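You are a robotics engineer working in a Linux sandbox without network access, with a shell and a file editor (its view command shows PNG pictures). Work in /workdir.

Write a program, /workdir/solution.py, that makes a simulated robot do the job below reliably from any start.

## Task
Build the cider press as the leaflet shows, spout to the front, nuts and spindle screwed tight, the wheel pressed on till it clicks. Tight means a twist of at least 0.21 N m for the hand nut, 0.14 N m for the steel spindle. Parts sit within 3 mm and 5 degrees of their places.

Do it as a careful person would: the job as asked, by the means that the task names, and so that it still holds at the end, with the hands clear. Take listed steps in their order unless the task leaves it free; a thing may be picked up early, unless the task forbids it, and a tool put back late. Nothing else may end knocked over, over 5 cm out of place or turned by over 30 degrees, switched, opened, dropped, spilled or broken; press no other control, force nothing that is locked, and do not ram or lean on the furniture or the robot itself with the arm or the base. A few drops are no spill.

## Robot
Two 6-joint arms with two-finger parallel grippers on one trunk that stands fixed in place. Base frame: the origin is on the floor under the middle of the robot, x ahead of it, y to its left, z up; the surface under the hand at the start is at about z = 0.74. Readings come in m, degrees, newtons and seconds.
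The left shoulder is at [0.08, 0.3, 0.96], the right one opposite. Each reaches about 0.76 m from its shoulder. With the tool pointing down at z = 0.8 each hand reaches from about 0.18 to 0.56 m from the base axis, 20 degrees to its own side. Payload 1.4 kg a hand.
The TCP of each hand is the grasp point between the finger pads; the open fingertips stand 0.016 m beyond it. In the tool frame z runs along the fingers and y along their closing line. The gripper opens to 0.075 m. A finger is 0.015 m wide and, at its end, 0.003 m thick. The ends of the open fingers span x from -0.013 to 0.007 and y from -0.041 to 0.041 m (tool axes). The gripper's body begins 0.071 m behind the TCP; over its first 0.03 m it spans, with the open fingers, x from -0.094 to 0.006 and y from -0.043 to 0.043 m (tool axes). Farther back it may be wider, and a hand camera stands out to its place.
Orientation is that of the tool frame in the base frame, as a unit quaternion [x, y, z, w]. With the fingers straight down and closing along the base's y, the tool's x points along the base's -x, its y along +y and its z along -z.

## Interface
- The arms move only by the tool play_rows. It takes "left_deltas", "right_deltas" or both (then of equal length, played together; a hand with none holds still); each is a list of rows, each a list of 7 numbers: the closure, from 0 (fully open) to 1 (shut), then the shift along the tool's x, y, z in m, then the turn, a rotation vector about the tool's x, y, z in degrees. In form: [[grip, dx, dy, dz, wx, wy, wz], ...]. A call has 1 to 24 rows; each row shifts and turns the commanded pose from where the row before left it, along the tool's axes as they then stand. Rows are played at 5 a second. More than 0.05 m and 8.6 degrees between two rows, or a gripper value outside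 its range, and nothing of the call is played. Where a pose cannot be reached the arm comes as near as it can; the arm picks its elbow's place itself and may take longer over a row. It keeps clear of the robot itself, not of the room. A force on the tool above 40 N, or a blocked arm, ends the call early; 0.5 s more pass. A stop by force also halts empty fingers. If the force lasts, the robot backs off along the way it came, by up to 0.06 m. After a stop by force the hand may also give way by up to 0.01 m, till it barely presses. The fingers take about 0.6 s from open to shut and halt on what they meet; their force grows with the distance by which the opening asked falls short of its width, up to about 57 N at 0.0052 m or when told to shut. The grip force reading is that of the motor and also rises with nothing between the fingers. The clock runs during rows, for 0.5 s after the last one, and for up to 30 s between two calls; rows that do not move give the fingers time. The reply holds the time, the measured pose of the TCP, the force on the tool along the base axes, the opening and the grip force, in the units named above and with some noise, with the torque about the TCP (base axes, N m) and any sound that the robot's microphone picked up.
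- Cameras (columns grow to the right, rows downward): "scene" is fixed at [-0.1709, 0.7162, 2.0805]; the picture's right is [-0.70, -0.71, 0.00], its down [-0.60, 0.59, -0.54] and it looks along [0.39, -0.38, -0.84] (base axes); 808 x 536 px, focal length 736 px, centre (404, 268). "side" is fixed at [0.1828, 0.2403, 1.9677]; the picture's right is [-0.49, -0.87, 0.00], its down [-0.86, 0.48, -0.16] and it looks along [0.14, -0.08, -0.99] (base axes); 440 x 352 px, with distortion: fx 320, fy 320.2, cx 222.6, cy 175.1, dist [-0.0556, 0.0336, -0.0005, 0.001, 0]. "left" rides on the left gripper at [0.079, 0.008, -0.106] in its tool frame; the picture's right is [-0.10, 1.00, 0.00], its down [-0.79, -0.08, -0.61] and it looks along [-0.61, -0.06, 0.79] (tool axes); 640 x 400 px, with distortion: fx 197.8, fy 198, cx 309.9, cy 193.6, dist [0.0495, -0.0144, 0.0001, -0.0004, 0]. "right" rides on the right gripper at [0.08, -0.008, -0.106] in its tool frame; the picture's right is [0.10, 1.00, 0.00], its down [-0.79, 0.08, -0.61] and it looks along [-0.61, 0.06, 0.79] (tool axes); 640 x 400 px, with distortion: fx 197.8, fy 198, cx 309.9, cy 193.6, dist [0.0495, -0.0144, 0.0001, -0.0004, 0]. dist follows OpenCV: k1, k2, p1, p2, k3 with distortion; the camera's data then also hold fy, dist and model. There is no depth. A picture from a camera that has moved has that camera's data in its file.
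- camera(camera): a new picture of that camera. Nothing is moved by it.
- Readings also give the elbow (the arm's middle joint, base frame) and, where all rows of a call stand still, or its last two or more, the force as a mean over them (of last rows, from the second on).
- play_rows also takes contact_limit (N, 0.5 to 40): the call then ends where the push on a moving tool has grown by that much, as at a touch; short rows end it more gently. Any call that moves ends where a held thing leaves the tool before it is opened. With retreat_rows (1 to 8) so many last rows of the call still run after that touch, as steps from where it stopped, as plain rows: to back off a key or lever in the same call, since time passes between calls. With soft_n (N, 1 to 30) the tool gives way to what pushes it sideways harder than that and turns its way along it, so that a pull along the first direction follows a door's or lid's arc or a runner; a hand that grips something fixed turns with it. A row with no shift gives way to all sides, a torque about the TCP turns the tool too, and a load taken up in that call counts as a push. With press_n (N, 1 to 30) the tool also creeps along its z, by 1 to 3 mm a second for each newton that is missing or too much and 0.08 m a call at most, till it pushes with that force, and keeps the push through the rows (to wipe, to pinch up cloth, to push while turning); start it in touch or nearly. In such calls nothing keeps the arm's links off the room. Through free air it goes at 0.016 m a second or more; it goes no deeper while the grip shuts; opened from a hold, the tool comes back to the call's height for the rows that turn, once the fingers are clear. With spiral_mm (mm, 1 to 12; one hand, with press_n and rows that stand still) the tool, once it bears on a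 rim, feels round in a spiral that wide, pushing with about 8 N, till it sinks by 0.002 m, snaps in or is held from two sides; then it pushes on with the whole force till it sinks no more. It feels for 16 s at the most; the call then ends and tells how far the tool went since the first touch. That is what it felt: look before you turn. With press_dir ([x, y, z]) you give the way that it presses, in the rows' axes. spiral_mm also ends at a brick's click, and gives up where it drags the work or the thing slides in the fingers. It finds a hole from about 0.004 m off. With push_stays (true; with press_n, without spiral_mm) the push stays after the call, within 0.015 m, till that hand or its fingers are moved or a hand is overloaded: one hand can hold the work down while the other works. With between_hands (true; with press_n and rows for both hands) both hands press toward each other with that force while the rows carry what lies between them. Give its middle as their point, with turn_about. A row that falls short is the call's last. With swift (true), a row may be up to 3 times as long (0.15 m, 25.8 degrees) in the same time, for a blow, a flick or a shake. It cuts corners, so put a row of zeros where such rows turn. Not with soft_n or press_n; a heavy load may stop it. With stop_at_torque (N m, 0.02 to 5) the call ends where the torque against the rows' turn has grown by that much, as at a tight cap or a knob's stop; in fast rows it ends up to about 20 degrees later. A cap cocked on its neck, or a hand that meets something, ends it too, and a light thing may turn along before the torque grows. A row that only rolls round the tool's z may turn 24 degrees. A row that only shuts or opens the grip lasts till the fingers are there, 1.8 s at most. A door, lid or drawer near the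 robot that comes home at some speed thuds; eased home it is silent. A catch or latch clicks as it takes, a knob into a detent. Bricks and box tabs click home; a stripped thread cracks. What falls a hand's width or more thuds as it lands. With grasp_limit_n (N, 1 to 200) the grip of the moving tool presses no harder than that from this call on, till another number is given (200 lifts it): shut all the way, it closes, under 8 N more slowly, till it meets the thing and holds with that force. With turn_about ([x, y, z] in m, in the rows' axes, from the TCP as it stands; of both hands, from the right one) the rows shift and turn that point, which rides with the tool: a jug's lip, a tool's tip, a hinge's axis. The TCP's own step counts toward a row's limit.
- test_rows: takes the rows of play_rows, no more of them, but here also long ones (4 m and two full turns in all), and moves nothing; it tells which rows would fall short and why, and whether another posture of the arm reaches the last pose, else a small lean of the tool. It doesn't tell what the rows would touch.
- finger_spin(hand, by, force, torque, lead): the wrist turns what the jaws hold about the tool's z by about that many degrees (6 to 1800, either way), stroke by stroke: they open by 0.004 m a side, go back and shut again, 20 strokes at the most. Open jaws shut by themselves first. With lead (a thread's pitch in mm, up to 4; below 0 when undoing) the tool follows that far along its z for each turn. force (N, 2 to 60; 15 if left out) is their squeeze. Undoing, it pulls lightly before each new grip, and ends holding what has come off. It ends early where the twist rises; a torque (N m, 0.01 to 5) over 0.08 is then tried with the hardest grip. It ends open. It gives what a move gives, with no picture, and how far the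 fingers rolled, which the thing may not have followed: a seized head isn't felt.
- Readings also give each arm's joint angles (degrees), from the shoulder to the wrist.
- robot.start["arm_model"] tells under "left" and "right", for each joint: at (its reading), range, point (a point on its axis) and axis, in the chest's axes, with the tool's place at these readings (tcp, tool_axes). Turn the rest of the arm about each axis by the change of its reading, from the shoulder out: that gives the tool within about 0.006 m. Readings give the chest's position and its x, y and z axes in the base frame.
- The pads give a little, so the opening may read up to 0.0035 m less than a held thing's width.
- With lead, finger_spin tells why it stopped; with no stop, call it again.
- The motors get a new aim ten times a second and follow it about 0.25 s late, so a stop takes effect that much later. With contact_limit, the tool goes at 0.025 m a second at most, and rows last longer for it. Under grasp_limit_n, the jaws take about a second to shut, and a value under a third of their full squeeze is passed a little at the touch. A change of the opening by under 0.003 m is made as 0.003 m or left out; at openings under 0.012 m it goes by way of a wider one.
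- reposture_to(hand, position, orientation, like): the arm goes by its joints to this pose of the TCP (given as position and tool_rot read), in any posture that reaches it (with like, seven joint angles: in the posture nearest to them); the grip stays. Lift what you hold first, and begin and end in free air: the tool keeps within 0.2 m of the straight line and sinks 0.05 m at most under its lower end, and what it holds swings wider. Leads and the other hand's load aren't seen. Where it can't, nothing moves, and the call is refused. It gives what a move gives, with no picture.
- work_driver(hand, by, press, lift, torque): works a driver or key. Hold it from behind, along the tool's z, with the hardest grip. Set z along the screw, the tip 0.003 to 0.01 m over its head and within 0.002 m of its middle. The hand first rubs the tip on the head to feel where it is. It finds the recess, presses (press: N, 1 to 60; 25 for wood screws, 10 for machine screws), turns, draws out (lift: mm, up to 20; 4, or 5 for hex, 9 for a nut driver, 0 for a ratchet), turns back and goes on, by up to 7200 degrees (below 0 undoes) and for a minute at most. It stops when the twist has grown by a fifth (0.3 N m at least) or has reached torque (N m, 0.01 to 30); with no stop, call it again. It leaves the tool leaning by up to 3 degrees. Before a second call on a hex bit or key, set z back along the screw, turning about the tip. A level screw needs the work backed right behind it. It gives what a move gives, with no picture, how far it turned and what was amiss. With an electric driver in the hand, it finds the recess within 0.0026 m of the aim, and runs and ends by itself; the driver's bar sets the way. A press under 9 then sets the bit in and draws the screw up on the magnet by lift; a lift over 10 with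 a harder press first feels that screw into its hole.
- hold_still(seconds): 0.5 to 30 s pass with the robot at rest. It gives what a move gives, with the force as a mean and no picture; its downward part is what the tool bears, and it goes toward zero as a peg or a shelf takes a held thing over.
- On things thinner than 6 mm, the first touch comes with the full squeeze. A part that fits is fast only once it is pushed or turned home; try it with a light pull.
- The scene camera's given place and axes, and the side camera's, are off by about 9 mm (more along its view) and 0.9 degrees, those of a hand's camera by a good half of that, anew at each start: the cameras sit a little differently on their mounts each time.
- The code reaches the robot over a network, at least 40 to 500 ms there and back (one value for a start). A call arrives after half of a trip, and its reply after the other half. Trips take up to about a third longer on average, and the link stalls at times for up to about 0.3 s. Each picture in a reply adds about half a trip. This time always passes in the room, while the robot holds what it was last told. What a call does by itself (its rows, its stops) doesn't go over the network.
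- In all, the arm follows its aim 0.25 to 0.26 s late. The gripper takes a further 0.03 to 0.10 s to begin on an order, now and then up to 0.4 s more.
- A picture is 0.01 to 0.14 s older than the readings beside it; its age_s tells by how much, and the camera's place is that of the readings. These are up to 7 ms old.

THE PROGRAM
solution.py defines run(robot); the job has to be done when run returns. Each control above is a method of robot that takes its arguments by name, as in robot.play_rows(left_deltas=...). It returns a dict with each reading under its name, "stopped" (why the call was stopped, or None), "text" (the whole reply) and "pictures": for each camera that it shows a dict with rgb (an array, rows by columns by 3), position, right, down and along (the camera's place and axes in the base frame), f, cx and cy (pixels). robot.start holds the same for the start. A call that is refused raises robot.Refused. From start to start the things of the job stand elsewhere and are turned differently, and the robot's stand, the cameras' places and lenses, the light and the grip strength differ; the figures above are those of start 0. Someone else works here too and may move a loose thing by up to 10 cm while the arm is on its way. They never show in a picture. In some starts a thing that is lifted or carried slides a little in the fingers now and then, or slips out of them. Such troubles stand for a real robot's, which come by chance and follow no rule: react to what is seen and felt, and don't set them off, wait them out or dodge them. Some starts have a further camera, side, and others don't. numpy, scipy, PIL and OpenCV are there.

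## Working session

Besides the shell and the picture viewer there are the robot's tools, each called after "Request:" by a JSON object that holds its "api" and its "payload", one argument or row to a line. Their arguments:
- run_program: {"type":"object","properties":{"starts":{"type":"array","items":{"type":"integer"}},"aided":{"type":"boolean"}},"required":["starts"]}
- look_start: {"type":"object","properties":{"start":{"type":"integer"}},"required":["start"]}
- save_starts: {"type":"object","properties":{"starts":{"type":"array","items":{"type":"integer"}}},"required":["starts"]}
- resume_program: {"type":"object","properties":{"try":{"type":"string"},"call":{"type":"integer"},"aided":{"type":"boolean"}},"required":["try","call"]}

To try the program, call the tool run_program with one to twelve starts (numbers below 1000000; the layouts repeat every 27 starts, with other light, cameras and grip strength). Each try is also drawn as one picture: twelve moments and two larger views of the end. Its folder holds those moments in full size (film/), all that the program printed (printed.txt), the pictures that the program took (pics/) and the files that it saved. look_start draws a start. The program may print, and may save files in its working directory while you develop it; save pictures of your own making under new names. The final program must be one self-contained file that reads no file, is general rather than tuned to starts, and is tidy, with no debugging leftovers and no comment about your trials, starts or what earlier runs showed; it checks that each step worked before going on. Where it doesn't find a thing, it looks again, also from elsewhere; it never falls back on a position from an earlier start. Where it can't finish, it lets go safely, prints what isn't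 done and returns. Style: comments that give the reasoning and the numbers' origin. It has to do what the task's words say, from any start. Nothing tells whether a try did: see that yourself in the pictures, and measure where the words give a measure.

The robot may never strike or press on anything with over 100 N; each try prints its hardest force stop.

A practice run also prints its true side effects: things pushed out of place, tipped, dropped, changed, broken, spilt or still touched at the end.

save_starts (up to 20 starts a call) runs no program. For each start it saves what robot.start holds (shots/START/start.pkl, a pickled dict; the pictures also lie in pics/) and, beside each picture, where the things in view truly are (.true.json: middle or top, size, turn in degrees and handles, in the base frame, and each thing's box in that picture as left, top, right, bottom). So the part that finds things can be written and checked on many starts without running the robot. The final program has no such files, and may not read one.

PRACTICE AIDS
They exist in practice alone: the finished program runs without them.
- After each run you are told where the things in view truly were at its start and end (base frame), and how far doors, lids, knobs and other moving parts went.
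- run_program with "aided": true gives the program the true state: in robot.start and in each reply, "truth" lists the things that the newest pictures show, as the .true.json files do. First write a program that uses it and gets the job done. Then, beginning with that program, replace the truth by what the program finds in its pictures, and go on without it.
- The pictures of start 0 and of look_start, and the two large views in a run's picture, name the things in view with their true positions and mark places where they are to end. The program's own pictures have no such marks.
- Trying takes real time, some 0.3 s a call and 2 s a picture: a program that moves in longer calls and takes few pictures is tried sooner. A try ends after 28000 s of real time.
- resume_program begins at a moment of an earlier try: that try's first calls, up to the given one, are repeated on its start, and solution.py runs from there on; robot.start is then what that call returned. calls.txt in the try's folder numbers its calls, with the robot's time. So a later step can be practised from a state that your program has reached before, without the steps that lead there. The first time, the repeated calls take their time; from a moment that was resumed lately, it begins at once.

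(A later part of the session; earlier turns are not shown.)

```bash
cd /workdir/dev; cat src/87_fetching.py src/88_screwing.py src/90_building.py
```

```text
# --------------------------------------------------------------------------------------
# Getting a part into a hand with a hold that suits its seat: at once, after setting it down
# elsewhere, from the other hand, or after drawing it within reach.
# --------------------------------------------------------------------------------------

# What a second grip counts for, on top of the costs of its postures.
DETOUR = 3.0


class Fetcher(Handler):
    def has_room(self, thing, pose, gap):
        """Whether a thing can lie at this pose: on the table, and this far from all else."""
        points = apply(pose, thing.kind.shape.cloud)
        return ((points[:, :2] @ self.table[:, :2].T + self.table[:, 2]).max() < 0.01
                and all(shape.distances(apply(inverse(at), points), np.full(len(points), gap)).min() > gap
                        for shape, at in self.world.scene([thing])))

    def stopovers(self, thing, poses, rise, takes, gives):
        """For each pose and pair of arms: the costs of each hold for bringing the thing there, and for going on."""
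        scene = self.world.scene([thing])
        for pose in poses:
            firsts = [(take, Site(take.arm, thing.kind, pose, rise, scene, np.isfinite(take.cost))) for take in takes]
            firsts = [(take, leave) for take, leave in firsts if np.isfinite(leave.cost.min())]
            for give in gives if firsts else ():
                if rise or any(take.arm is not give.arm for take, _ in firsts):
                    retake = Site(give.arm, thing.kind, pose, rise, scene, np.isfinite(give.cost))
                    for take, leave in firsts:
                        yield (take.cost + leave.cost).min() + (retake.cost + give.cost).min(), take, leave, retake, give

    def free_spots(self, thing, takes, gives):
        """Some poses on the table with room for a thing."""
        spots = self.rng.uniform((0.25, -0.6, TABLE_Z), (0.6, 0.75, TABLE_Z), (1500, 3))
        # Both arms that are to work there should find it at a handy distance, about 0.36 m.
        far = sum(np.min([np.abs(size((spots - shoulder(site.arm.hand)[:3, 3])[:, :2]) - 0.36) for site in sites], 0) ** 2
                  for sites in (takes, gives))
        poses = moved(turn_z(self.rng.uniform(0, 360, len(spots))) @ thing.kind.rests[-1], spots)
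        order = np.argsort(far + self.rng.uniform(0, 0.01, len(spots)))
        return itertools.islice((pose for pose in poses[order] if self.has_room(thing, pose, 0.02)), 30)

    def by_table(self, thing, takes, gives):
        """The best way to set a thing down for another hold: its cost, and what does it."""
        ways = self.stopovers(thing, self.free_spots(thing, takes, gives), thing.kind.rise, takes, gives)
        cost, take, leave, _, _ = min(ways, key=lambda way: way[0], default=(np.inf,) * 5)

        def do():
            self.take(thing, take, (take.cost + leave.cost).argmin())
            self.set_down(thing, leave.pose)

        return cost + DETOUR, do

    def set_down(self, thing, pose):
        arm, seat = thing.holder, Seat(thing.kind, self.base, np.eye(4), entry=12)
        seat.relative = inverse(self.base.pose) @ pose
        self.carry_to(thing, seat)
        self.look_at_held(thing)
        arm.follow(arm.line(seat.pose(-0.002) @ inverse(thing.pose)), 0.12, free=False)
        off = (thing.place() - seat.pose())[:3, 3]
        if off[2] > 0.006:
            raise Trouble(f"the {thing.kind.name} did not come down to the table")
        self.world.put(thing, moved(seat.pose(), off * [1, 1, 0]), ROLLING if thing.kind is SPINDLE else SET_DOWN)
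        self.back_off(arm)
        self.look(arm)

    def by_hand(self, thing, takes, gives):
        """The best way to pass a thing from one hand to the other: its cost, and what does it."""
        kind, count = thing.kind, 60
        spots = self.rng.uniform((0.3, -0.12, 0.95), (0.45, 0.12, 1.12), (count, 3))
        poses = moved(turn_z(self.rng.uniform(0, 360, count)) @ turn_x(self.rng.uniform(-70, 70, count))
                      @ turn_y(self.rng.uniform(-25, 25, count)), spots)
        ways = sorted((way for way in self.stopovers(thing, poses, 0, takes, gives) if way[1].arm is not way[4].arm),
                      key=lambda way: way[0])
        (grips, holds), best = holds_of(kind), (np.inf,)
        for least, take, offer, _, give in ways[:10]:
            costs = take.cost + offer.cost
            # The hands need room, so holds that are further apart are tried too.
            for first in [*np.argsort(costs)[:2], *np.argsort(costs + self.rng.uniform(0, 4, len(costs)))[:4]]:
                if least < best[0] and np.isfinite(costs[first]):
                    pose = offer.pose @ kind.alike[offer.turn[first]]
                    joints = take.arm.joints_to(pose @ holds[first])
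                    cost = self.meeting(thing, pose, take.arm, joints, grips[first], give)[0] + costs[first]
                    best = min(best, (cost, take, first, pose, give), key=lambda way: way[0])

        def do():
            _, take, first, pose, give = best
            giver = take.arm
            self.take(thing, take, first)
            turn = kind.alike[size(to_step(thing.pose @ kind.alike @ holds[first])[:, 3:]).argmin()]
            self.go(giver, giver.joints_to(pose @ inverse(thing.pose @ turn)))
            self.look_at_held(thing)
            cost, retake, second = self.meeting(thing, thing.place(), giver, giver.joints, giver.grip, give)
            if not np.isfinite(cost):
                raise Trouble(f"the other hand cannot get at the {kind.name}")
            self.take(thing, retake, second)

        return best[0] + DETOUR, do

    def meeting(self, thing, pose, giver, joints, grip, give):
        """Cost, site and hold for taking a thing out of a hand, which has to open and draw back afterwards."""
        scene = self.world.scene([thing]) + giver.outline(joints, grip.width) + giver.outline(joints, grip.opening)[:1] \
            + giver.outline(giver.joints_to(giver.tool(joints) @ shift(z=-STANDOFF)), grip.opening)
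        retake = Site(give.arm, thing.kind, pose, 0, scene, np.isfinite(give.cost))
        costs = retake.cost + give.cost
        return costs.min(), retake, costs.argmin()

    def draw_near(self, thing):
        """Draw a ring that is out of reach toward a shoulder, with the shut fingers laid over its near wall."""
        arm = min(self.arms, key=lambda arm: size(thing.middle() - shoulder(arm.hand)[:3, 3]))
        scene, heading, count = self.world.scene([thing]), heading_to(arm.hand, thing.middle()), 600
        pulls = [-length * turn_z(heading + aside)[:3, 0] for length in (0.11, 0.08, 0.05) for aside in (0, -15, 15, -30, 30)]
        pull = next((pull for pull in pulls if all(self.has_room(thing, moved(thing.pose, part * pull), 0.008)
                                                  for part in (0.5, 0.75, 1))), None)
        if pull is None or thing.kind not in (RING, HOOP):
            raise Trouble(f"the {thing.kind.name} is out of reach")
        top = TABLE_Z + 2 * thing.kind.shape.half[2]
        # The fingertips go 12 mm past the wall's inner edge, so that they sink a little behind it.
        tip = np.r_[(thing.middle() + 0.04 * unit(pull))[:2], top - 0.002]
        tilts = self.rng.uniform(40, 68, count)
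        tools = leaning(tip, heading + self.rng.uniform(-15, 15, count), tilts, self.rng.uniform(-110, 110, count)) \
            @ shift(z=-FINGER[0, 0] * MM)
        costs = 0.1 * tilts
        for by in (-0.004 * UP, 0.025 * UP, pull - 0.004 * UP):
            joints = arm.joints_to(moved(tools, by))
            costs = costs + strain(joints) + np.where(clearance(arm, joints, 0, scene) > 0.8, 0, np.inf)
        if not np.isfinite(costs.min()):
            raise Trouble(f"the {thing.kind.name} is out of reach")
        hook = inverse(thing.pose) @ tools[costs.argmin()]
        self.report("hook tilt %.0f cost %.1f" % (tilts[costs.argmin()], costs.min()), None, None, arm)
        self.park(self.world.other(arm))
        self.go(arm, arm.joints_to(moved(thing.pose @ hook, 0.025 * UP)), 0)
        self.look(arm)
        arm.follow(arm.line(thing.pose @ hook), 0.15, free=False)
        start, tool = thing.pose, arm.tool()
        arm.push(np.linspace(1, 3, 4))
        arm.follow(arm.line(moved(tool, pull), tool), 0.2, free=False, press=3)
        drawn = (arm.tool() - tool)[:3, 3] * [1, 1, 0]
        arm.follow(arm.line(moved(arm.tool(), 0.04 * UP)), 0.3, free=False)
        self.world.put(thing, moved(start, drawn), (0.012, 0.012, 0.0001, 0.05, 0.05, 12))
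        self.look(arm)

    def put_aside(self, thing):
        """Set a held thing down anywhere on the table."""
        take = InHand(thing)
        scene = self.world.scene([thing])
        for pose in self.free_spots(thing, [take], [take]):
            if np.isfinite(Site(take.arm, thing.kind, pose, thing.kind.rise, scene, np.isfinite(take.cost)).cost.min()):
                return self.set_down(thing, pose)

    def site_of(self, thing, seat, arm, chosen=None):
        """Where an arm takes a thing.  One that is in its seat already is only just lifted."""
        if thing.holder is arm:
            return InHand(thing)
        rise = 0.002 if seat.has(thing) else thing.kind.rise
        return Site(arm, thing.kind, thing.pose, rise, self.world.scene([thing]), chosen)

    def fetch(self, things, seat):
        """Take one of these like things with a hold that suits the seat.  Returns it."""
        kind = things[0].kind
        for _ in range(5):
            arms = [things[0].holder] if things[0].holder else self.arms
            gives = [seat.site(arm, self.world.scene(things[:len(things) == 1])) for arm in self.arms]
            gives, ways = [give for give in gives if np.isfinite(give.cost.min())], [(np.inf, np.inf, None, None)]
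            if not gives:
                raise Trouble(f"the place of the {kind.name} is out of reach")
            for thing, give in itertools.product(things, [give for give in gives if give.arm in arms]):
                take = self.site_of(thing, seat, give.arm, np.isfinite(give.cost))
                # After a mishap another hold may do better; one that has just failed is the last choice.
                costs = take.cost + give.cost + self.rng.uniform(0, min(seat.failures, 3), len(take.cost))
                costs += 3 * AWKWARD * (thing.holder is not None and seat.failures % 2 == 0)
                # Of like things, those that the other arm can reach are kept for it.
                spare = 5 * size(thing.middle() - shoulder(self.world.other(give.arm).hand)[:3, 3])
                ways.append((costs.min() - spare, costs.min(), thing, functools.partial(self.take, thing, take, costs.argmin())))
            _, cost, thing, do = min(ways, key=lambda way: way[0])
            self.report("direct %s %.1f" % (kind.name, cost), None, None, self.arms[0])
            if cost > AWKWARD and not (seat.has(things[0]) and np.isfinite(cost)):
                sites = {thing: [self.site_of(thing, seat, arm) for arm in arms] for thing in things}
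                handy = min(things, key=lambda thing: min(site.cost.min() for site in sites[thing]))
                takes = [site for site in sites[handy] if np.isfinite(site.cost.min())]
                detours = (self.by_hand, self.by_table) if kind in (STAVE, BEAM) else (self.by_table, self.by_hand)
                for detour in detours if takes else ():
                    other = detour(handy, takes, gives)
                    self.report("%s %.1f" % (detour.__name__, other[0]), None, None, self.arms[0])
                    if other[0] < cost:
                        (cost, do), thing = other, handy
                    if np.isfinite(cost):
                        break
                if np.isinf(cost):
                    thing, do = handy, functools.partial(self.put_aside if handy.holder else self.draw_near, handy)
            seat.thing, things = thing, [thing]
            do()
            if thing.holder is not None:
                return thing
        raise Trouble(f"no hold was found for the {kind.name}")
# --------------------------------------------------------------------------------------
# Screwing.  An upright tool does not reach the threads, so the leaning hand swings round them.
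# --------------------------------------------------------------------------------------

# A grip of 25 N slips at about 0.5 N m, so a stroke that runs into the seat does no harm.
RUNNING_GRIP = 25
# How far a part on its thread may be off what a stroke should have made of it.
STROKE = (0.0001, 0.0001, 0.0004, 0.1, 0.1, 3)


class Thread:
    """Pitch, and height on the base at which the part comes to bear, in mm; the twist that is asked for in N m."""

    def __init__(self, pitch, home, tight):
        self.pitch, self.home = pitch * MM, home * MM
        # The joints' friction alone reads as up to 0.1 N m, and the twist should hold with half to spare.
        self.reading = 1.5 * tight + 0.12


class Screwer(Fetcher):
    def best_stroke(self, thing, travel, whim):
        """The arm, hold and length for strokes that can go on till the part has sunk by `travel`."""
        kind, (grips, holds), strokes = thing.kind, holds_of(thing.kind), []
        for arm in self.arms:
            site = Site(arm, kind, moved(thing.pose, -travel * UP), travel, self.world.scene([thing]), grips == grips[0])
            costs = site.costs + self.rng.uniform(0, whim, site.costs.shape)
            # A stroke ends on a like turn of the part, so that the next grip meets two flats again.
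            for count in range(1, 1 + kind.turns * 135 // 360):
                costs = np.maximum(site.costs, np.roll(costs, 1, 0))
                turn, hold = np.unravel_index(costs.argmin(), costs.shape)
                length = count * 360 / kind.turns
                strokes.append((costs.min() + 200 / length, arm, kind.alike[turn] @ holds[hold], length))
        cost, arm, hold, length = min(strokes, key=lambda stroke: stroke[0])
        if not np.isfinite(cost):
            raise Trouble(f"no hand can turn the {kind.name}")
        return arm, hold, length

    def screw(self, thing, thread, whim):
        """Turn a part down its thread, and on till it is tight."""

        def to_go():
            return (inverse(self.base.pose) @ thing.pose)[2, 3] - thread.home

        def arc(start, end):
            yaws = np.linspace(start, end, 2 + int(abs(end - start) / 7))[1:]
            return arm.joints_to(thing.pose @ turn_z(-yaws) @ shift(z=-thread.pitch * yaws / 360 * (end > start)) @ hold)

        arm, hold, length = self.best_stroke(thing, max(to_go(), 0.001), whim)
        self.reach_for(thing, arm, thing.kind.grips[0], hold)
        lead = thread.pitch * length / 360
        self.report("strokes %s %d tilt %d" % (arm.hand, length, lean_of(hold @ turn_x(180))), thing, None, arm)
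        for stroke in range(int(max(to_go(), 0) / lead + 900 / length)):
            # A picture tells the height to about 0.5 mm.  Near the seat the twist is felt every few degrees.
            near, turned, twist = to_go() < lead + 0.0006, 0, 0
            self.shut_on(thing, arm, 200 if near else RUNNING_GRIP)
            while turned < length and twist < thread.reading:
                further = min(turned + (length if not near else 10 if twist < 0.1 else 5), length)
                arm.follow(arc(turned, further), free=False, press=1.5 * (stroke < 3))
                turned, twist = further, arm.reply[arm.hand + "_torque"][2]
                self.report("turn %d %.1f %.2f %.1f" % (stroke, turned, twist, to_go() / MM), thing, None, arm)
            if twist >= thread.reading:
                arm.push([0, 0])
                thing.pose = thing.pose @ turn_z(-turned) @ shift(z=-thread.pitch * turned / 360)
                self.back_off(arm)
                self.world.loosen(thing, STROKE)
                self.look(arm)
                if to_go() > 0.002:
                    raise Trouble(f"the {thing.kind.name} sticks {to_go() / MM:.0f} mm above its seat")
                return
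            arm.set_fingers(arm.grip.opening)
            thing.pose = thing.pose @ shift(z=-lead)
            arm.follow(arc(length, 0))
            self.world.loosen(thing, STROKE)
            self.look(arm)
        raise Trouble(f"the {thing.kind.name} did not get tight")
# --------------------------------------------------------------------------------------
# The job, step by step as on the leaflet.
# --------------------------------------------------------------------------------------

# A part with this much play or more is set onto the axis of the press by sight.
ROOMY = 0.0009
# How many mishaps one part may have before the job is given up.
PATIENCE = 10


class Builder(Screwer):
    def plan(self):
        """The seats in the leaflet's order.  Heights follow from the parts' sizes, the lead-ins from their edges."""
        base = self.base
        pan, ring, hoop, beam, spindle = (self.world.all_of(kind)[0] for kind in (PAN, RING, HOOP, BEAM, SPINDLE))
        # The hoop takes the top 12 mm of the staves.
        hoop_z = SLOT_FLOOR + STAVE_TOP - 12
        return [Seat(PAN, base, shift(z=PLATE_TOP), entry=9, free=2, play=2),
                Seat(RING, pan, shift(z=PAN_FLOOR), entry=8, free=2.5, play=0.9),
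                # Far and near staves first and those at the sides last: no stave then bars the way of a later one.
                *(Seat(STAVE, ring, turn_z(45 * k) @ shift(60.4, 0, SLOT_FLOOR) @ turn_z(90), entry=16, free=7, sway=2)
                  for k in (0, 4, 1, 7, 2, 5, 3, 6)),
                Seat(HOOP, ring, shift(z=hoop_z), entry=12, free=3, play=3),
                Seat(RAM, hoop, shift(z=BOSS_TOP - PAN_FLOOR - hoop_z), entry=101, free=3, play=3),
                Seat(BEAM, base, shift(z=SHOULDER_Z) @ turn_z(90), entry=ROD_TOP - SHOULDER_Z, free=3),
                # A nut slides 10.5 mm down its rod before it bites, the spindle 25.5 mm down its hole.
                *(Seat(NUT, base, shift(0, y, ROD_TOP - 10.5), entry=10.5, spins=True,
                       thread=Thread(1.25, SHOULDER_Z + BEAM_TOP, 0.21)) for y in (-ROD_Y, ROD_Y)),
                Seat(SPINDLE, beam, shift(z=BEAM_TOP - 25.5), entry=25.5, free=5, spins=True,
                     thread=Thread(1.75, PLATE_TOP + BOSS_TOP + RAM_TOP + 1, 0.14)),
                Seat(WHEEL, spindle, shift(z=66.7), entry=11.6, free=3, spins=True)]

    def true_up(self, thing):
        """Take a seated part again and centre it, if it has come to rest near the 3 mm that are allowed."""
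        seat = next(seat for seat in self.seats if seat.thing is thing)
        for _ in range(2):
            if size(self.off_axis(thing.pose)) > 0.0018:
                self.fetch([thing], seat)
                self.centre(thing, seat)
                self.let_go(thing, seat)

    def fit(self, seat):
        """Bring a part into its seat, from whatever state an earlier mishap has left it in."""
        if seat.thing is None or not seat.thing.seated:
            loose = [seat.thing] if seat.thing else [each for each in self.world.all_of(seat.kind) if not each.seated]
            thing = self.fetch(loose, seat)
            if not seat.has(thing):
                thing.holder.sounds = ""
                self.carry_to(thing, seat)
                self.insert(thing, seat)
            if seat.play >= ROOMY:
                self.centre(thing, seat)
            if seat.kind is WHEEL:
                self.press_home(thing)
            self.let_go(thing, seat)
        if seat.thread:
            self.screw(seat.thing, seat.thread, seat.failures)
        if seat.kind is RAM:
            self.true_up(seat.on)
        if seat.play >= ROOMY:
            self.true_up(seat.thing)
        seat.done = True

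    def recover(self):
        """Find out what the hands still hold, and get them clear."""
        for arm in self.arms:
            thing = arm.held
            arm.note(arm.robot.hold_still(seconds=1))
            if thing is not None and arm.is_empty():
                below = moved(thing.kind.rests[-1], thing.middle() * [1, 1, 0] + TABLE_Z * UP)
                self.world.put(thing, below, ROLLING)
                thing.lost = True
            if not self.is_parked(arm):
                self.get_clear(arm)

    def build(self):
        troubled = False
        while seat := next((seat for seat in self.seats if not seat.done), None):
            try:
                if troubled:
                    self.recover()
                for thing in self.world.things:
                    moved_away = thing.misses > 1 and not thing.seated and thing.kind.grips and thing.kind is not STAVE
                    if thing.holder is None and (thing.lost or moved_away):
                        self.find(thing)
                self.fit(seat)
                troubled = False
            except Trouble as trouble:
                print(f"While fitting the {seat.kind.name}: {trouble}.")
                troubled, seat.failures = True, seat.failures + 1
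                if seat.failures > PATIENCE:
                    raise

    def leave(self):
        """Put down what is still held, and take the hands away."""
        for arm in self.arms:
            with contextlib.suppress(Trouble):
                if arm.held is not None:
                    self.put_aside(arm.held)
            with contextlib.suppress(Trouble):
                self.park(arm)


def run(robot):
    builder = Builder(robot)
    builder.seats = []
    try:
        builder.survey()
        builder.seats = builder.plan()
        builder.build()
        print("The cider press is built.")
    except (Trouble, robot.Refused) as trouble:
        left = [seat.kind.name for seat in builder.seats if not seat.done]
        print(f"Given up: {trouble}.  Not done: {', '.join(left) or 'all of it'}.")
    builder.leave()
```

```bash
cd /workdir/dev; cat full.py devrun.py build.py; cat ../solution.py; cat t15.py; cat sh.py
```

```text
"""Dev harness round the whole job: snapshots after every seat, truth beside the estimates."""
from devrun import *
NAMES={'pan':'juice pan','ring':'slotted ring','stave':'oak stave','hoop':'top hoop','ram':'wooden ram','beam':'cross beam','nut':'hand nut','spindle':'steel spindle'}
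def near_truth(b,thing):
    rb=b.arms[0].robot;T=[t for t in (rb.last or {}).get('truth',[]) if t['name']==NAMES.get(thing.kind.name)]
    if not T: return None
    t=min(T,key=lambda t:size(np.array(t['centre'])-thing.middle()));return np.round(np.array(t['centre'])*1e3).astype(int).tolist(),t.get('yaw')
_fit=Builder.fit
def fit(b,seat):
    rb=b.arms[0].robot;k=b.seats.index(seat);print('-- fit',k,seat.kind.name,'call',rb.n,'t',rb.t,flush=True)
    _fit(b,seat)
    print('++ done',k,seat.kind.name,'fails',seat.failures,'at',mm(to_step(inverse(b.base.pose)@seat.thing.pose)),'truth',near_truth(b,seat.thing));snap(b,'s%02d'%k)
Builder.fit=fit
_recover=Builder.recover
def recover(b):
    snap(b,'t%04d'%b.arms[0].robot.n);_recover(b)
Builder.recover=recover
_take=Handler.take
def take(b,thing,site,hold):
    grips,holds=holds_of(thing.kind);print('    take',thing.kind.name,site.arm.hand,'grip',hold//240,'tilt %.0f'%lean_of(thing.place()@holds[hold]@turn_x(180)),'at',thing.middle().round(3),near_truth(b,thing));_take(b,thing,site,hold)
Handler.take=take
def go_on(b,rb,f=None):
    t=time.time()
    try:
        if f: f(b)
        if not hasattr(b,'seats'):
            b.survey();b.seats=b.plan()
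            print('survey',' '.join('%s%s'%(x.kind.name,'?'*bool(x.lost))+str((x.middle()[:2]*1e3).round().astype(int)) for x in b.world.things if x.kind is not STAVE));snap(b,'survey')
        b.build();print('BUILT')
    except Exception: traceback.print_exc(file=sys.stdout)
    try: b.leave()
    except Exception: traceback.print_exc(file=sys.stdout)
    print('RESULT done',sum(s.done for s in getattr(b,'seats',[])),'failures',[(k,s.kind.name,s.failures) for k,s in enumerate(getattr(b,'seats',[])) if s.failures],'time %.0f wait %.0f robot %.0f calls %d'%(time.time()-t,rb.wait,rb.t,rb.n))
def whole(robot):
    rb=Proxy(robot);go_on(Builder(rb),rb)
def resume(robot,run,name,f=None):
    rb=Proxy(robot);b=restore(rb,run,name);b.world.rng=b.rng;go_on(b,rb,f)
"""Development harness: counts calls, saves states for offline replay and for resume_program."""
import sys,time,pickle,copyreg,os,glob,traceback
sys.path.insert(0,'/workdir');sys.path.insert(0,'/workdir/dev')
import numpy as np,cv2
np.set_printoptions(precision=2,suppress=True,linewidth=200)
import sol
from sol import *
KINDS={k.name:k for k in vars(sol).values() if isinstance(k,Kind)}
def kind_named(n): return KINDS[n]
copyreg.pickle(Kind,lambda k:(kind_named,(k.name,)))
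_si=Shape.__init__
Shape.__init__=lambda s,solids:_si(s,[(c if c.ndim==3 else c.reshape(2,-1,3),a,b) for c,a,b in solids])
copyreg.pickle(Shape,lambda s:(Shape,(s.solids,)))
class Proxy:
    def __init__(s,robot): s.robot=robot;s.n=0;s.start=robot.start;s.Refused=robot.Refused;s.truth={};s.t=0;s.wait=0;s.last=None
    def __getattr__(s,name):
        if name.startswith('__'): raise AttributeError(name)
        def call(**kw):
            t=time.time();s.n+=1;r=getattr(s.robot,name)(**kw);s.wait+=time.time()-t;s.t=r.get('t',s.t)
            if name=='camera': s.last=r
            if r.get('heard') or r.get('stopped'): print('!! call',s.n,name,'heard',r.get('heard'),'stopped',r.get('stopped'))
            return r
        return call
    def __reduce__(s): return (int,(s.n,))
def save(obj,name):
    with open(name,'wb') as f: pickle.dump(obj,f)
def strip(arm_list):
    for a in arm_list: a.reply={k:v for k,v in a.reply.items() if k!='pictures'}
VERBOSE=[1]
_absorb=World.absorb
def absorb(self,shot,*a,**k):
    rb=shot.arm.robot
    if isinstance(rb,Proxy):
        if not hasattr(shot,'n'): shot.n=rb.n;shot.truth=(rb.last or {}).get('truth')
        strip(self.arms);os.makedirs('st',exist_ok=True);rgb=shot.picture.rgb;shot.picture.rgb=None
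        if not os.path.exists('st/%04d.pkl'%shot.n): save((self,shot),'st/%04d.pkl'%shot.n)
        shot.picture.rgb=rgb
    t=time.process_time();cam=shot.arm.camera(shot.joints);r=_absorb(self,shot,*a,**k)
    if VERBOSE[0]:
        d=to_step(inverse(cam)@shot.picture.pose)
        print('  #%s %s cam %.1fmm %.2f° (%.1fs)'%(getattr(shot,'n','?'),shot.arm.hand[0],size(d[:3])*1e3,size(d[3:]),time.process_time()-t),' '.join('%s%s%d/%d'%(x.kind.name[:3],'*' if x.holder else '',x.match*100,x.points) for x in self.things if x.points>7 and (VERBOSE[0]>1 or x.holder or not x.confirmed() or x.kind is BASE)))
    return r
World.absorb=absorb
_shot=Shot.__init__
def shot_init(self,arm,other):
    _shot(self,arm,other)
    if isinstance(arm.robot,Proxy): self.n=arm.robot.n;self.truth=(arm.robot.last or {}).get('truth')
Shot.__init__=shot_init
def rundir(run): return sorted(glob.glob(f'/workdir/runs/{run}')or glob.glob(f'/workdir/runs/{run}*'))[-1] if not run.startswith('/') else run
def picfile(run,n):
    run=rundir(run)
    fs=sorted((f for f in glob.glob(f'{run}/pics/*.png') if not os.path.basename(f).startswith('000')),key=lambda f:int(os.path.basename(f).split('_')[0]))
    cs=[int(l.split()[0]) for l in open(f'{run}/calls.txt') if l.split()[-1]=='camera']
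    return fs[cs.index(n)-len(cs)]
def load(run,n):
    """(world, shot) as they were before picture n was absorbed"""
    run=rundir(run)
    w,s=pickle.load(open(f'{run}/st/%04d.pkl'%n,'rb'))
    w.rng=getattr(w,'rng',np.random.default_rng(0));upgrade(w)
    s.picture.rgb=cv2.imread(picfile(run,n))[...,::-1].astype(np.float32)
    return w,s
def draw(w,shot,scale=2,crop=None,extra=(),gamma=.8):
    pic=shot.picture;scene=w.scene()+list(extra);n=len(scene);scene+=shot.aim()
    im=np.clip((pic.rgb[...,::-1]/np.percentile(pic.rgb,90))**gamma*220,0,255).astype(np.uint8);im=cv2.resize(im,None,fx=scale,fy=scale,interpolation=cv2.INTER_CUBIC)
    for k in range(n+1):
        e=Edges(pic,scene,k)
        for (u,v),su in zip((e.pixels+.5)*scale-.5,e.sure):
            cv2.circle(im,(int(round(u*8)),int(round(v*8))),5,(0,255,0) if su else (255,255,0),-1,cv2.LINE_AA,3)
    if crop is not None: im=im[int(crop[1]*scale):int(crop[3]*scale),int(crop[0]*scale):int(crop[2]*scale)]
    return im
def show(run,ns,scale=1.5,crop=(60,0,580,260),cols=2,fit=True,out='/workdir/tmp/a.png'):
    from montage import montage
    ims=[]
    for n in ns:
        w,s=load(run,n)
        if fit: w.absorb(s)
        ims.append(draw(w,s,scale,crop))
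    cv2.imwrite(out,montage(ims,cols,labels=ns))
import json
def offline_shot(f,arm,other=None):
    d=json.load(open(f[:-4]+'.json'));d['rgb']=cv2.imread(f)[...,::-1]
    s=Shot.__new__(Shot);s.arm=arm;s.picture=Picture(d);s.joints=joints_for(arm.hand,s.picture.pose@inverse(arm.mount));s.width=75;s.other=[] if other is None else other.outline()
    return s
# ---- snapshots for resume_program, and traces
GRIPS={id(g):(k.name,i) for k in KINDS.values() for i,g in enumerate(k.grips)}
def grip_named(k,i): return KINDS[k].grips[min(i,len(KINDS[k].grips)-1)]
copyreg.pickle(Grip,lambda g:(grip_named,GRIPS[id(g)]))
def snap(b,name):
    rb=b.arms[0].robot;strip(b.arms);os.makedirs('snap',exist_ok=True);save(b,'snap/%s.pkl'%name);print('== snap',name,'call',rb.n,'t',rb.t)
def restore(rb,run,name):
    b=pickle.load(open(rundir(run)+'/snap/%s.pkl'%name,'rb'));rb.n=b.arms[0].robot
    for a in b.arms: a.robot=rb
    upgrade(b.world)
    return b
def upgrade(w):
    for a in w.arms:
        if a.drag.shape[1]==4: a.drag,a.drag_cov=USUAL_DRAG.copy(),DRAG_SPREAD[:,:,None]**2*np.eye(6)
    if len(w.arms[0].errors)==30:
        for a in w.arms:
            a.errors=np.r_[a.errors,np.zeros(6)];w.slots[a]=np.r_[w.slots[a],w.play_slots[a]]
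            m=joints_for(a.hand,a.read);a.joints=m-PLAY*np.tanh((a.command-m)/.12)
def mm(step): return '[%s | %s]'%(' '.join('%.1f'%v for v in step[:3]*1e3),' '.join('%.1f'%v for v in step[3:]))
def force(arm):
    r=arm.reply;return np.array(r.get(arm.hand+'_mean force',r[arm.hand+'_force']))
def rel(thing,seat): return to_step(inverse(shift(*seat.pose()[:3,3]))@thing.place()@inverse(moved(seat.pose(),-seat.pose()[:3,3])))
def tell(tag,thing,seat,arm=None):
    arm=arm or thing.holder;print('   ',tag,arm.robot.n,mm(rel(thing,seat)) if seat else '','F',force(arm).round(1),'w%.1f'%(arm.width*1e3),'m%d/%d'%(thing.match*100,thing.points) if thing else '',arm.reply.get('heard',''),arm.reply.get('stopped') or '',flush=True)
def truth(b,name):
    rb=b.arms[0].robot;return [(np.round(np.array(t['centre'])*1e3).astype(int).tolist(),t.get('yaw')) for t in (rb.last or {}).get('truth',[]) if name in t['name']] or [None]
FOLLOW=[]
_follow=Arm.follow
def follow(self,stops,*a,**k):
    if not isinstance(self.robot,Proxy): return _follow(self,stops,*a,**k)
    j0=self.joints.copy();m0=joints_for(self.hand,self.read);g=np.array(stops[-1]);lead={w:self.aim(g,w)-g+w*k.get('urge',0) for w in (1,-1)};last=g-(np.array(stops[-2]) if len(stops)>1 else j0)
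    try: return _follow(self,stops,*a,**k)
    finally:
        FOLLOW.append(dict(n=self.robot.n,hand=self.hand,j0=j0,m0=m0,goal=np.array(stops[-1]),j1=self.joints.copy(),m1=joints_for(self.hand,self.read),lead=lead,a=a,k=k,stops=len(stops),last=last,held=self.held and self.held.kind.name,F=force(self)))
        if len(FOLLOW)%10==0: save(FOLLOW,'follow.pkl')
Arm.follow=follow
Bench.report=lambda b,tag,th,seat,arm=None:tell(tag,th,seat,arm)
import glob,sys
def text(): return ''.join(open(f).read().rstrip('\n')+'\n\n' for f in sorted(glob.glob('/workdir/dev/src/*.py'))).rstrip('\n')+'\n'
open('/workdir/dev/sol.py','w').write(text())
import sys; sys.path.insert(0,'/workdir/dev')
from full import *
def run(robot): whole(robot)
from ideal import *
import sol
class Sim(Builder):
    """moves are taken for granted"""
    def look(s,arm): pass
    def look_at_held(s,*a): pass
    def park(s,arm): arm.joints=PARKED[arm.hand]*1.
    def insert(s,th,seat): a=th.holder;a.joints=a.joints_to(seat.pose(seat.free)@inverse(th.pose));LOG.append('tilt%.0f'%lean_of(a.tool()@turn_x(180)))
    def centre(s,*a): pass
    def press_home(s,th):
        a=th.holder;c=a.aim(a.joints,0,36);LOG.append('wound%s'%c.round().astype(int))
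    def screw(s,th,thread,whim):
        arm,hold,length=s.best_stroke(th,(inverse(s.base.pose)@th.pose)[2,3]-thread.home,0);LOG.append('screw%s%d/%.0f'%(arm.hand[0],length,lean_of(hold@turn_x(180))));s.reach_for(th,arm,th.kind.grips[0],hold)
        th.pose=moved(th.pose,(TABLE_Z+thread.home-th.pose[2,3])*UP);s.back_off(arm)
    def shut_on(s,th,arm,force=200): arm.opening=0;arm.width=arm.grip.width
    def report(s,tag,*a):
        if tag!='left': LOG.append(tag.replace('direct ','d').replace(' ',':'))
def follow(a,stops,pace=1,free=True,opening=None,**k):
    a.joints=np.array(stops[-1])
    if opening is not None and a.held is None: a.opening=a.width=opening
    if pace<.5 and opening is not None and pace not in(.7,): LOG.append('slow')
def fingers(a,o,**k): a.opening=o;a.width=o
Arm.follow=follow;Arm.settle=lambda *a,**k:False;Arm.set_fingers=fingers;Arm.push=Arm.pin=lambda *a,**k:None;Thing.confirmed=lambda s:True;World.tie=lambda *a:None
_take=Handler.take
def take(s,thing,site,hold): _take(s,thing,site,hold);LOG.append('%s%d'%(site.arm.hand[0].upper(),hold//240))
Handler.take=take
LOG=[]
KEY=dict(pan='p',ring='r',stave='s',hoop='h',ram='a',beam='b',nut='n',spindle='x',wheel='w')
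def run_layout(n,do,prep=None):
    b=ideal(n,Sim);w=b.world;b.table=b.table_outline();b.seats=b.plan();print('\n',n,b.base.pose[:2,3],end='')
    if prep: prep(b)
    for seat in b.seats:
        LOG.clear();t=time.time()
        if KEY[seat.kind.name] in do:
            try: b.fit(seat)
            except Trouble as e: LOG.append('!!'+str(e))
            print('  ',' '.join(LOG),'%.0fs'%(time.time()-t),end=';',flush=True)
        if not seat.done:
            th=seat.thing or [x for x in w.all_of(seat.kind) if not x.seated][0];seat.thing=th;seat.turn=np.eye(4);w.put(th,seat.pose(),SEATED);th.seated=True
            if seat.thread: th.pose=moved(th.pose,(TABLE_Z+seat.thread.home-th.pose[2,3])*UP)
            for a in b.arms: b.park(a)
if __name__=='__main__':
    for n in map(int,sys.argv[2:]): run_layout(n,sys.argv[1])
from devrun import *
VERBOSE[0]=0
import argparse
p=argparse.ArgumentParser();p.add_argument('run');p.add_argument('ns',type=int,nargs='+');p.add_argument('-s',type=float,default=1.5);p.add_argument('-c',type=int,nargs=4,default=(60,0,580,260));p.add_argument('-n',type=int,default=2);p.add_argument('--raw',action='store_true');p.add_argument('--nofit',action='store_true')
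a=p.parse_args()
if a.raw:
    from montage import montage
    ims=[cv2.resize(cv2.imread(picfile(a.run,n))[a.c[1]:a.c[3],a.c[0]:a.c[2]],None,fx=a.s,fy=a.s,interpolation=cv2.INTER_CUBIC) for n in a.ns]
    cv2.imwrite('/workdir/tmp/a.png',montage(ims,a.n,labels=a.ns))
else: show(a.run,a.ns,a.s,a.c,a.n,not a.nofit)
```

```bash
cd /workdir; grep -v "^  #" runs/035_start2/printed.txt | cut -c1-220 | head -90
```

```text
survey base[576 103] rack[ 405 -188] beam[405  83] hoop[ 641 -180] ring[674 368] ram[ 543 -375] wheel[515 596] cup[ 444 -383] nut?[426 582] nut?[379 273] pan[471 423] spindle[ 378 -367]
== snap survey call 70 t 109.2
-- fit 0 pan call 78 t 142.9
    direct pan 0.8 78  F [-0.2 -0.6 -0.2] w75.0   
    take pan left grip 20 tilt 21 at [0.47 0.42 0.75] ([492, 421, 752], 180.0)
    hover 105 [2.2 -0.4 14.5 | -0.3 -0.5 -0.0] F [-1.8 -0.5 -2.7] w1.7 m95/288  
    down 106 [-1.5 0.2 3.9 | 0.1 0.4 -0.1] F [-1.1  0.4 -2.8] w1.7 m95/288  
    down 107 [-1.5 -0.9 0.6 | 0.2 0.2 -0.2] F [-1.8 -0.3 -2.6] w1.7 m95/288  
    look 108 [-1.4 -0.8 0.5 | 0.1 0.3 -0.1] F [-1.8 -0.3 -2.6] w1.7 m77/281  
    look 111 [1.3 -1.2 3.9 | -0.1 -0.0 -0.0] F [ 0.4  0.3 -3. ] w1.7 m83/289  
    look 114 [0.4 0.9 2.7 | -0.0 0.2 0.1] F [-0.8  0.2 -1.6] w1.7 m77/287  
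    left 117 [0.4 1.0 0.1 | -0.0 0.2 0.2] F [ 0.3 -0.6  0.4] w18.7 m80/290  
++ done 0 pan fails 0 at [0.4 1.0 22.0 | -0.0 0.1 0.1] truth ([579, 101, 774], -90.0)
== snap s00 call 117 t 202.2
-- fit 1 ring call 117 t 202.2
    direct ring 1.1 117  F [ 0.3 -0.6  0.4] w18.7   
    take ring left grip 0 tilt 36 at [0.67 0.37 0.75] ([694, 365, 750], -13.0)
    hover 154 [0.9 -0.6 10.8 | -0.3 -0.4 -0.1] F [-0.2 -0.4 -0.8] w19.3 m91/216  
    down 155 [-0.9 -1.4 7.3 | -0.1 -0.1 -0.2] F [ 0.   0.1 -2. ] w19.3 m91/216  
    down 156 [0.8 -0.4 3.8 | -0.1 -0.1 0.1] F [ 0.  -0.8 -1.2] w19.3 m91/216  
    look 157 [1.2 -0.4 4.1 | -0.1 -0.1 -0.1] F [ 0.  -0.8 -1.2] w19.3 m73/184  
    look 160 [-0.1 -0.8 1.1 | 0.4 0.8 -0.2] F [-0.6  0.1 -1.5] w19.3 m70/179  
    left 163 [-0.5 -1.2 -0.7 | -0.0 0.6 -0.7] F [ 0.   0.1 -0.7] w30.4 m66/131  
++ done 1 ring fails 0 at [-0.2 -0.1 25.6 | 0.2 0.3 -0.4] truth ([595, 100, 776], -45.0)
== snap s01 call 163 t 270.8
-- fit 2 stave call 163 t 270.8
    direct stave 3.1 163  F [ 0.   0.1 -0.7] w30.4   
    take stave left grip 1 tilt 48 at [ 0.43 -0.11  0.8 ] ([450, -109, 798], -92.0)
    hover 196 [0.6 0.9 21.4 | 2.5 -0.7 -0.3] F [ 1.4 -1.   0.7] w39.1 m100/118  
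    down 197 [-0.4 1.6 17.9 | 2.6 -0.4 -0.2] F [ 0.7 -0.8  0.4] w39.1 m100/118  
    down 198 [1.4 -0.2 15.3 | 2.0 -0.4 0.1] F [-1.6  2.  -1.1] w39.1 m100/118  
    down 199 [2.6 -0.2 7.1 | 0.2 -0.6 0.1] F [ 0.4 -0.7 -0.3] w39.1 m100/118  
    look 200 [1.8 -0.2 6.9 | 0.2 0.0 -0.0] F [ 0.4 -0.7 -0.3] w39.1 m100/81  
    left 203 [0.0 0.1 1.4 | -0.1 -0.9 -0.5] F [-0.7 -0.6 -0.2] w47.0 m96/104  
++ done 2 stave fails 0 at [60.4 -0.3 29.3 | 0.6 0.5 89.5] truth ([655, 100, 820], -90.0)
== snap s02 call 203 t 329.5
-- fit 3 stave call 203 t 329.5
    direct stave 2.1 203  F [-0.7 -0.6 -0.2] w47.0   
    take stave right grip 0 tilt 51 at [ 0.43 -0.21  0.8 ] ([446, -217, 798], -92.0)
While fitting the stave: the stave is not where it was.
== snap t0210 call 210 t 345.6
-- fit 3 stave call 218 t 359.7
    direct stave 2.4 218  F [-0.3 -0.6 -0.9] w47.0   
    take stave right grip 0 tilt 51 at [ 0.43 -0.21  0.8 ] ([446, -217, 798], -92.0)
    hover 262 [1.3 2.9 22.4 | 2.9 -0.5 -0.0] F [-1.5 -1.9 -1. ] w9.0 m69/69  
    down 263 [1.8 4.8 19.5 | 3.2 -0.8 0.2] F [-2.5 -2.1 -1. ] w9.0 m69/69  
    down 264 [-0.1 0.9 9.9 | 2.0 0.2 0.1] F [2.5 2.9 1.5] w9.0 m69/69  
!! call 265 play_rows heard None stopped stopped in row 13 (right hand): the arm was blocked; the commanded pose is now the measured one
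While fitting the stave: the right arm was stopped: stopped in row 13 (right hand): the arm was blocked; the commanded pose is now the measured one.
== snap t0266 call 266 t 432.4
-- fit 3 stave call 269 t 436.6
    direct stave inf 269  F [-0.2 -0.1  0.1] w47.0   
    by_hand inf 269  F [-0.2 -0.1  0.1] w47.0   
    by_table 5.4 269  F [-0.2 -0.1  0.1] w47.0   
    take stave right grip 0 tilt 42 at [0.52 0.1  0.82] ([534, 100, 837], -91.0)
    direct stave 2.7 276  F [-0.2 -0.1  0.1] w47.0   
    take stave right grip 0 tilt 51 at [ 0.49 -0.14  0.79] ([505, -145, 790], -79.0)
    hover 315 [2.2 2.8 22.2 | 3.0 -0.7 0.2] F [ 0.8 -0.1  0. ] w9.0 m79/69  
    down 316 [-0.0 0.3 14.9 | 2.7 0.0 0.1] F [-0.7 -1.   0. ] w9.0 m79/69  
    down 317 [1.5 0.5 16.2 | 2.3 -0.5 0.2] F [-1.2 -0.9  0.7] w9.0 m79/69  
    down 318 [0.8 3.3 10.1 | 0.4 -0.5 0.3] F [-1.1 -1.  -1.1] w9.0 m79/69  
    look 319 [1.2 -4.8 9.5 | -1.5 -0.8 0.6] F [-1.1 -1.  -1.1] w9.0 m84/132  
    look 324 [0.6 -5.4 1.6 | -1.5 -0.8 1.2] F [2.1 0.7 0.1] w9.0 m68/58  
!! call 349 play_rows heard None stopped stopped in row 7 (right hand): the arm was blocked; the commanded pose is now the measured one
While fitting the stave: the right arm was stopped: stopped in row 7 (right hand): the arm was blocked; the commanded pose is now the measured one.
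== snap t0350 call 350 t 567.5
-- fit 3 stave call 353 t 571.8
    direct stave inf 353  F [ 0.1  0.2 -0. ] w47.0   
    by_hand inf 353  F [ 0.1  0.2 -0. ] w47.0   
    by_table 4.8 353  F [ 0.1  0.2 -0. ] w47.0   
    take stave right grip 0 tilt 41 at [0.51 0.1  0.82] ([533, 102, 834], -91.0)
    direct stave 1.4 361  F [ 0.1  0.2 -0. ] w47.0   
    take stave left grip 0 tilt 42 at [ 0.5  -0.12  0.79] ([448, -163, 798], -92.0)
While fitting the stave: the stave is not where it was.
== snap t0367 call 367 t 608.0
    find stave 0.57 [ 0.55 -0.14  0.79] False 396  F [0.4 0.5 0.7] w24.1 m0/68  
    find stave 0.53 [ 0.55 -0.15  0.79] False 402  F [0.4 0.5 0.7] w24.1 m15/102  
    find stave 0.49 [ 0.54 -0.14  0.79] False 408  F [0.4 0.5 0.7] w24.1 m4/101  
    find stave 0.69 [ 0.43 -0.27  0.79] True 422  F [0.4 0.5 0.7] w24.1 m78/38  
-- fit 3 stave call 422 t 723.9
    direct stave inf 422  F [0.4 0.5 0.7] w24.1   
While fitting the stave: the stave is out of reach.
== snap t0422 call 422 t 723.9
-- fit 3 stave call 427 t 737.8
    direct stave inf 427  F [-0.2  0.   0.1] w24.1   
While fitting the stave: the stave is out of reach.
== snap t0427 call 427 t 737.8
-- fit 3 stave call 432 t 748.3
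    direct stave inf 432  F [-0.   0.1 -0.1] w24.1   
While fitting the stave: the stave is out of reach.
```

```bash
cd /workdir; ls runs/035_start2 runs/035_start2/film | head -40; sed -n 255,270p runs/035_start2/calls.txt | cut -c1-200; sed -n 316,352p runs/035_start2/calls.txt | cut -c1-120; cd dev; python sh.py 035_start2 244 262 319 324 -s 1.5 -c 0 0 640 400
```

```text
runs/035_start2:
calls.txt
film
film.png
follow.pkl
pics
printed.txt
snap
solution.py
st

runs/035_start2/film:
00_0s.png
01_25s.png
02_65s.png
03_93s.png
04_138s.png
05_198s.png
06_249s.png
07_348s.png
08_434s.png
09_536s.png
10_743s.png
11_785s.png
255 414.6 s camera
256 416.6 s play_rows
257 418.2 s play_rows
258 419.7 s play_rows
259 420.1 s camera
260 421.8 s play_rows
261 422.0 s camera
262 424.0 s play_rows
263 426.1 s play_rows
264 428.4 s play_rows
265 431.5 s play_rows
266 432.4 s reposture_to
267 434.1 s hold_still
268 435.7 s hold_still
269 436.6 s reposture_to
270 441.1 s reposture_to
316 508.4 s play_rows
317 510.6 s play_rows
318 514.3 s play_rows
319 514.5 s camera
320 519.6 s play_rows
321 524.3 s play_rows
322 529.0 s play_rows
323 530.0 s play_rows
324 530.2 s camera
325 533.4 s play_rows
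326 534.3 s reposture_to
327 534.4 s camera
328 536.2 s play_rows
329 538.0 s play_rows
330 539.5 s play_rows
331 541.0 s play_rows
332 542.5 s play_rows
333 543.9 s play_rows
334 544.1 s camera
335 546.1 s play_rows
336 547.6 s play_rows
337 549.1 s play_rows
338 550.5 s play_rows
339 552.0 s play_rows
340 553.5 s play_rows
341 553.7 s camera
342 555.7 s play_rows
343 557.2 s play_rows
344 558.7 s play_rows
345 560.4 s play_rows
346 561.9 s play_rows
347 563.6 s play_rows
348 563.8 s camera
349 566.6 s play_rows
350 567.5 s reposture_to
351 569.2 s hold_still
352 570.9 s hold_stillTraceback (most recent call last):
  File "/workdir/dev/sh.py", line 10, in <module>
    else: show(a.run,a.ns,a.s,a.c,a.n,not a.nofit)
          ~~~~^^^^^^^^^^^^^^^^^^^^^^^^^^^^^^^^^^^^
  File "/workdir/dev/devrun.py", line 75, in show
    w,s=load(run,n)
        ~~~~^^^^^^^
  File "/workdir/dev/devrun.py", line 58, in load
    w,s=pickle.load(open(f'{run}/st/%04d.pkl'%n,'rb'))
                    ~~~~^^^^^^^^^^^^^^^^^^^^^^^^^^^^^
FileNotFoundError: [Errno 2] No such file or directory: '/workdir/runs/035_start2/st/0244.pkl'
```

View /workdir/tmp/a.png

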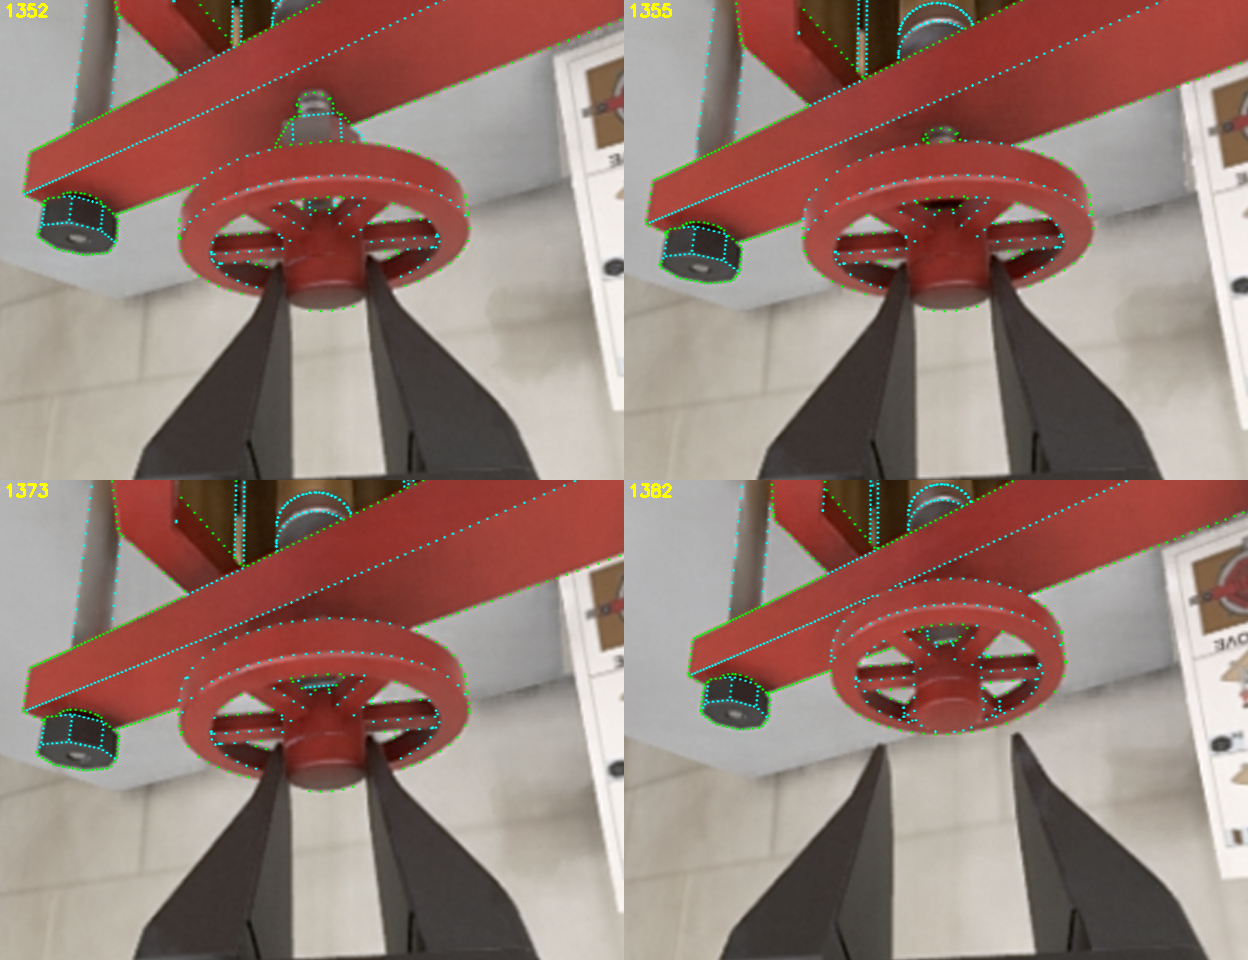

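```bash
cd /workdir; sed -n '/snap t0210/,/snap t0266/p' runs/035_start2/printed.txt | cut -c1-200; cd dev; python sh.py 035_start2 261 319 324 348 -s 1.2 -c 0 0 640 400
```

```text
== snap t0210 call 210 t 345.6
  #218 r cam 2.2mm 0.49° (0.2s) bas97/143
-- fit 3 stave call 218 t 359.7
    direct stave 2.4 218  F [-0.3 -0.6 -0.9] w47.0   
    take stave right grip 0 tilt 51 at [ 0.43 -0.21  0.8 ] ([446, -217, 798], -92.0)
  #221 r cam 2.1mm 0.37° (0.2s) bas95/140
  #227 r cam 0.8mm 0.05° (0.2s) bas94/150
  #230 r cam 0.9mm 0.18° (0.2s) bas92/155
  #233 r cam 1.0mm 0.12° (0.2s) bas95/164 sta*62/16
  #237 r cam 4.7mm 0.28° (0.2s) bas85/85 sta*78/98 rin40/62
  #241 r cam 0.7mm 0.26° (0.2s) bas94/85 sta*78/78
  #248 r cam 2.1mm 0.20° (0.2s) bas96/83 sta*74/74
  #255 r cam 2.2mm 0.20° (0.2s) bas93/97 sta*76/67
  #259 r cam 1.4mm 0.09° (0.2s) bas92/93 sta*72/66
  #261 r cam 1.9mm 0.11° (0.2s) bas82/92 sta*69/69
    hover 262 [1.3 2.9 22.4 | 2.9 -0.5 -0.0] F [-1.5 -1.9 -1. ] w9.0 m69/69  
    down 263 [1.8 4.8 19.5 | 3.2 -0.8 0.2] F [-2.5 -2.1 -1. ] w9.0 m69/69  
    down 264 [-0.1 0.9 9.9 | 2.0 0.2 0.1] F [2.5 2.9 1.5] w9.0 m69/69  
!! call 265 play_rows heard None stopped stopped in row 13 (right hand): the arm was blocked; the commanded pose is now the measured one
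While fitting the stave: the right arm was stopped: stopped in row 13 (right hand): the arm was blocked; the commanded pose is now the measured one.
== snap t0266 call 266 t 432.4
```

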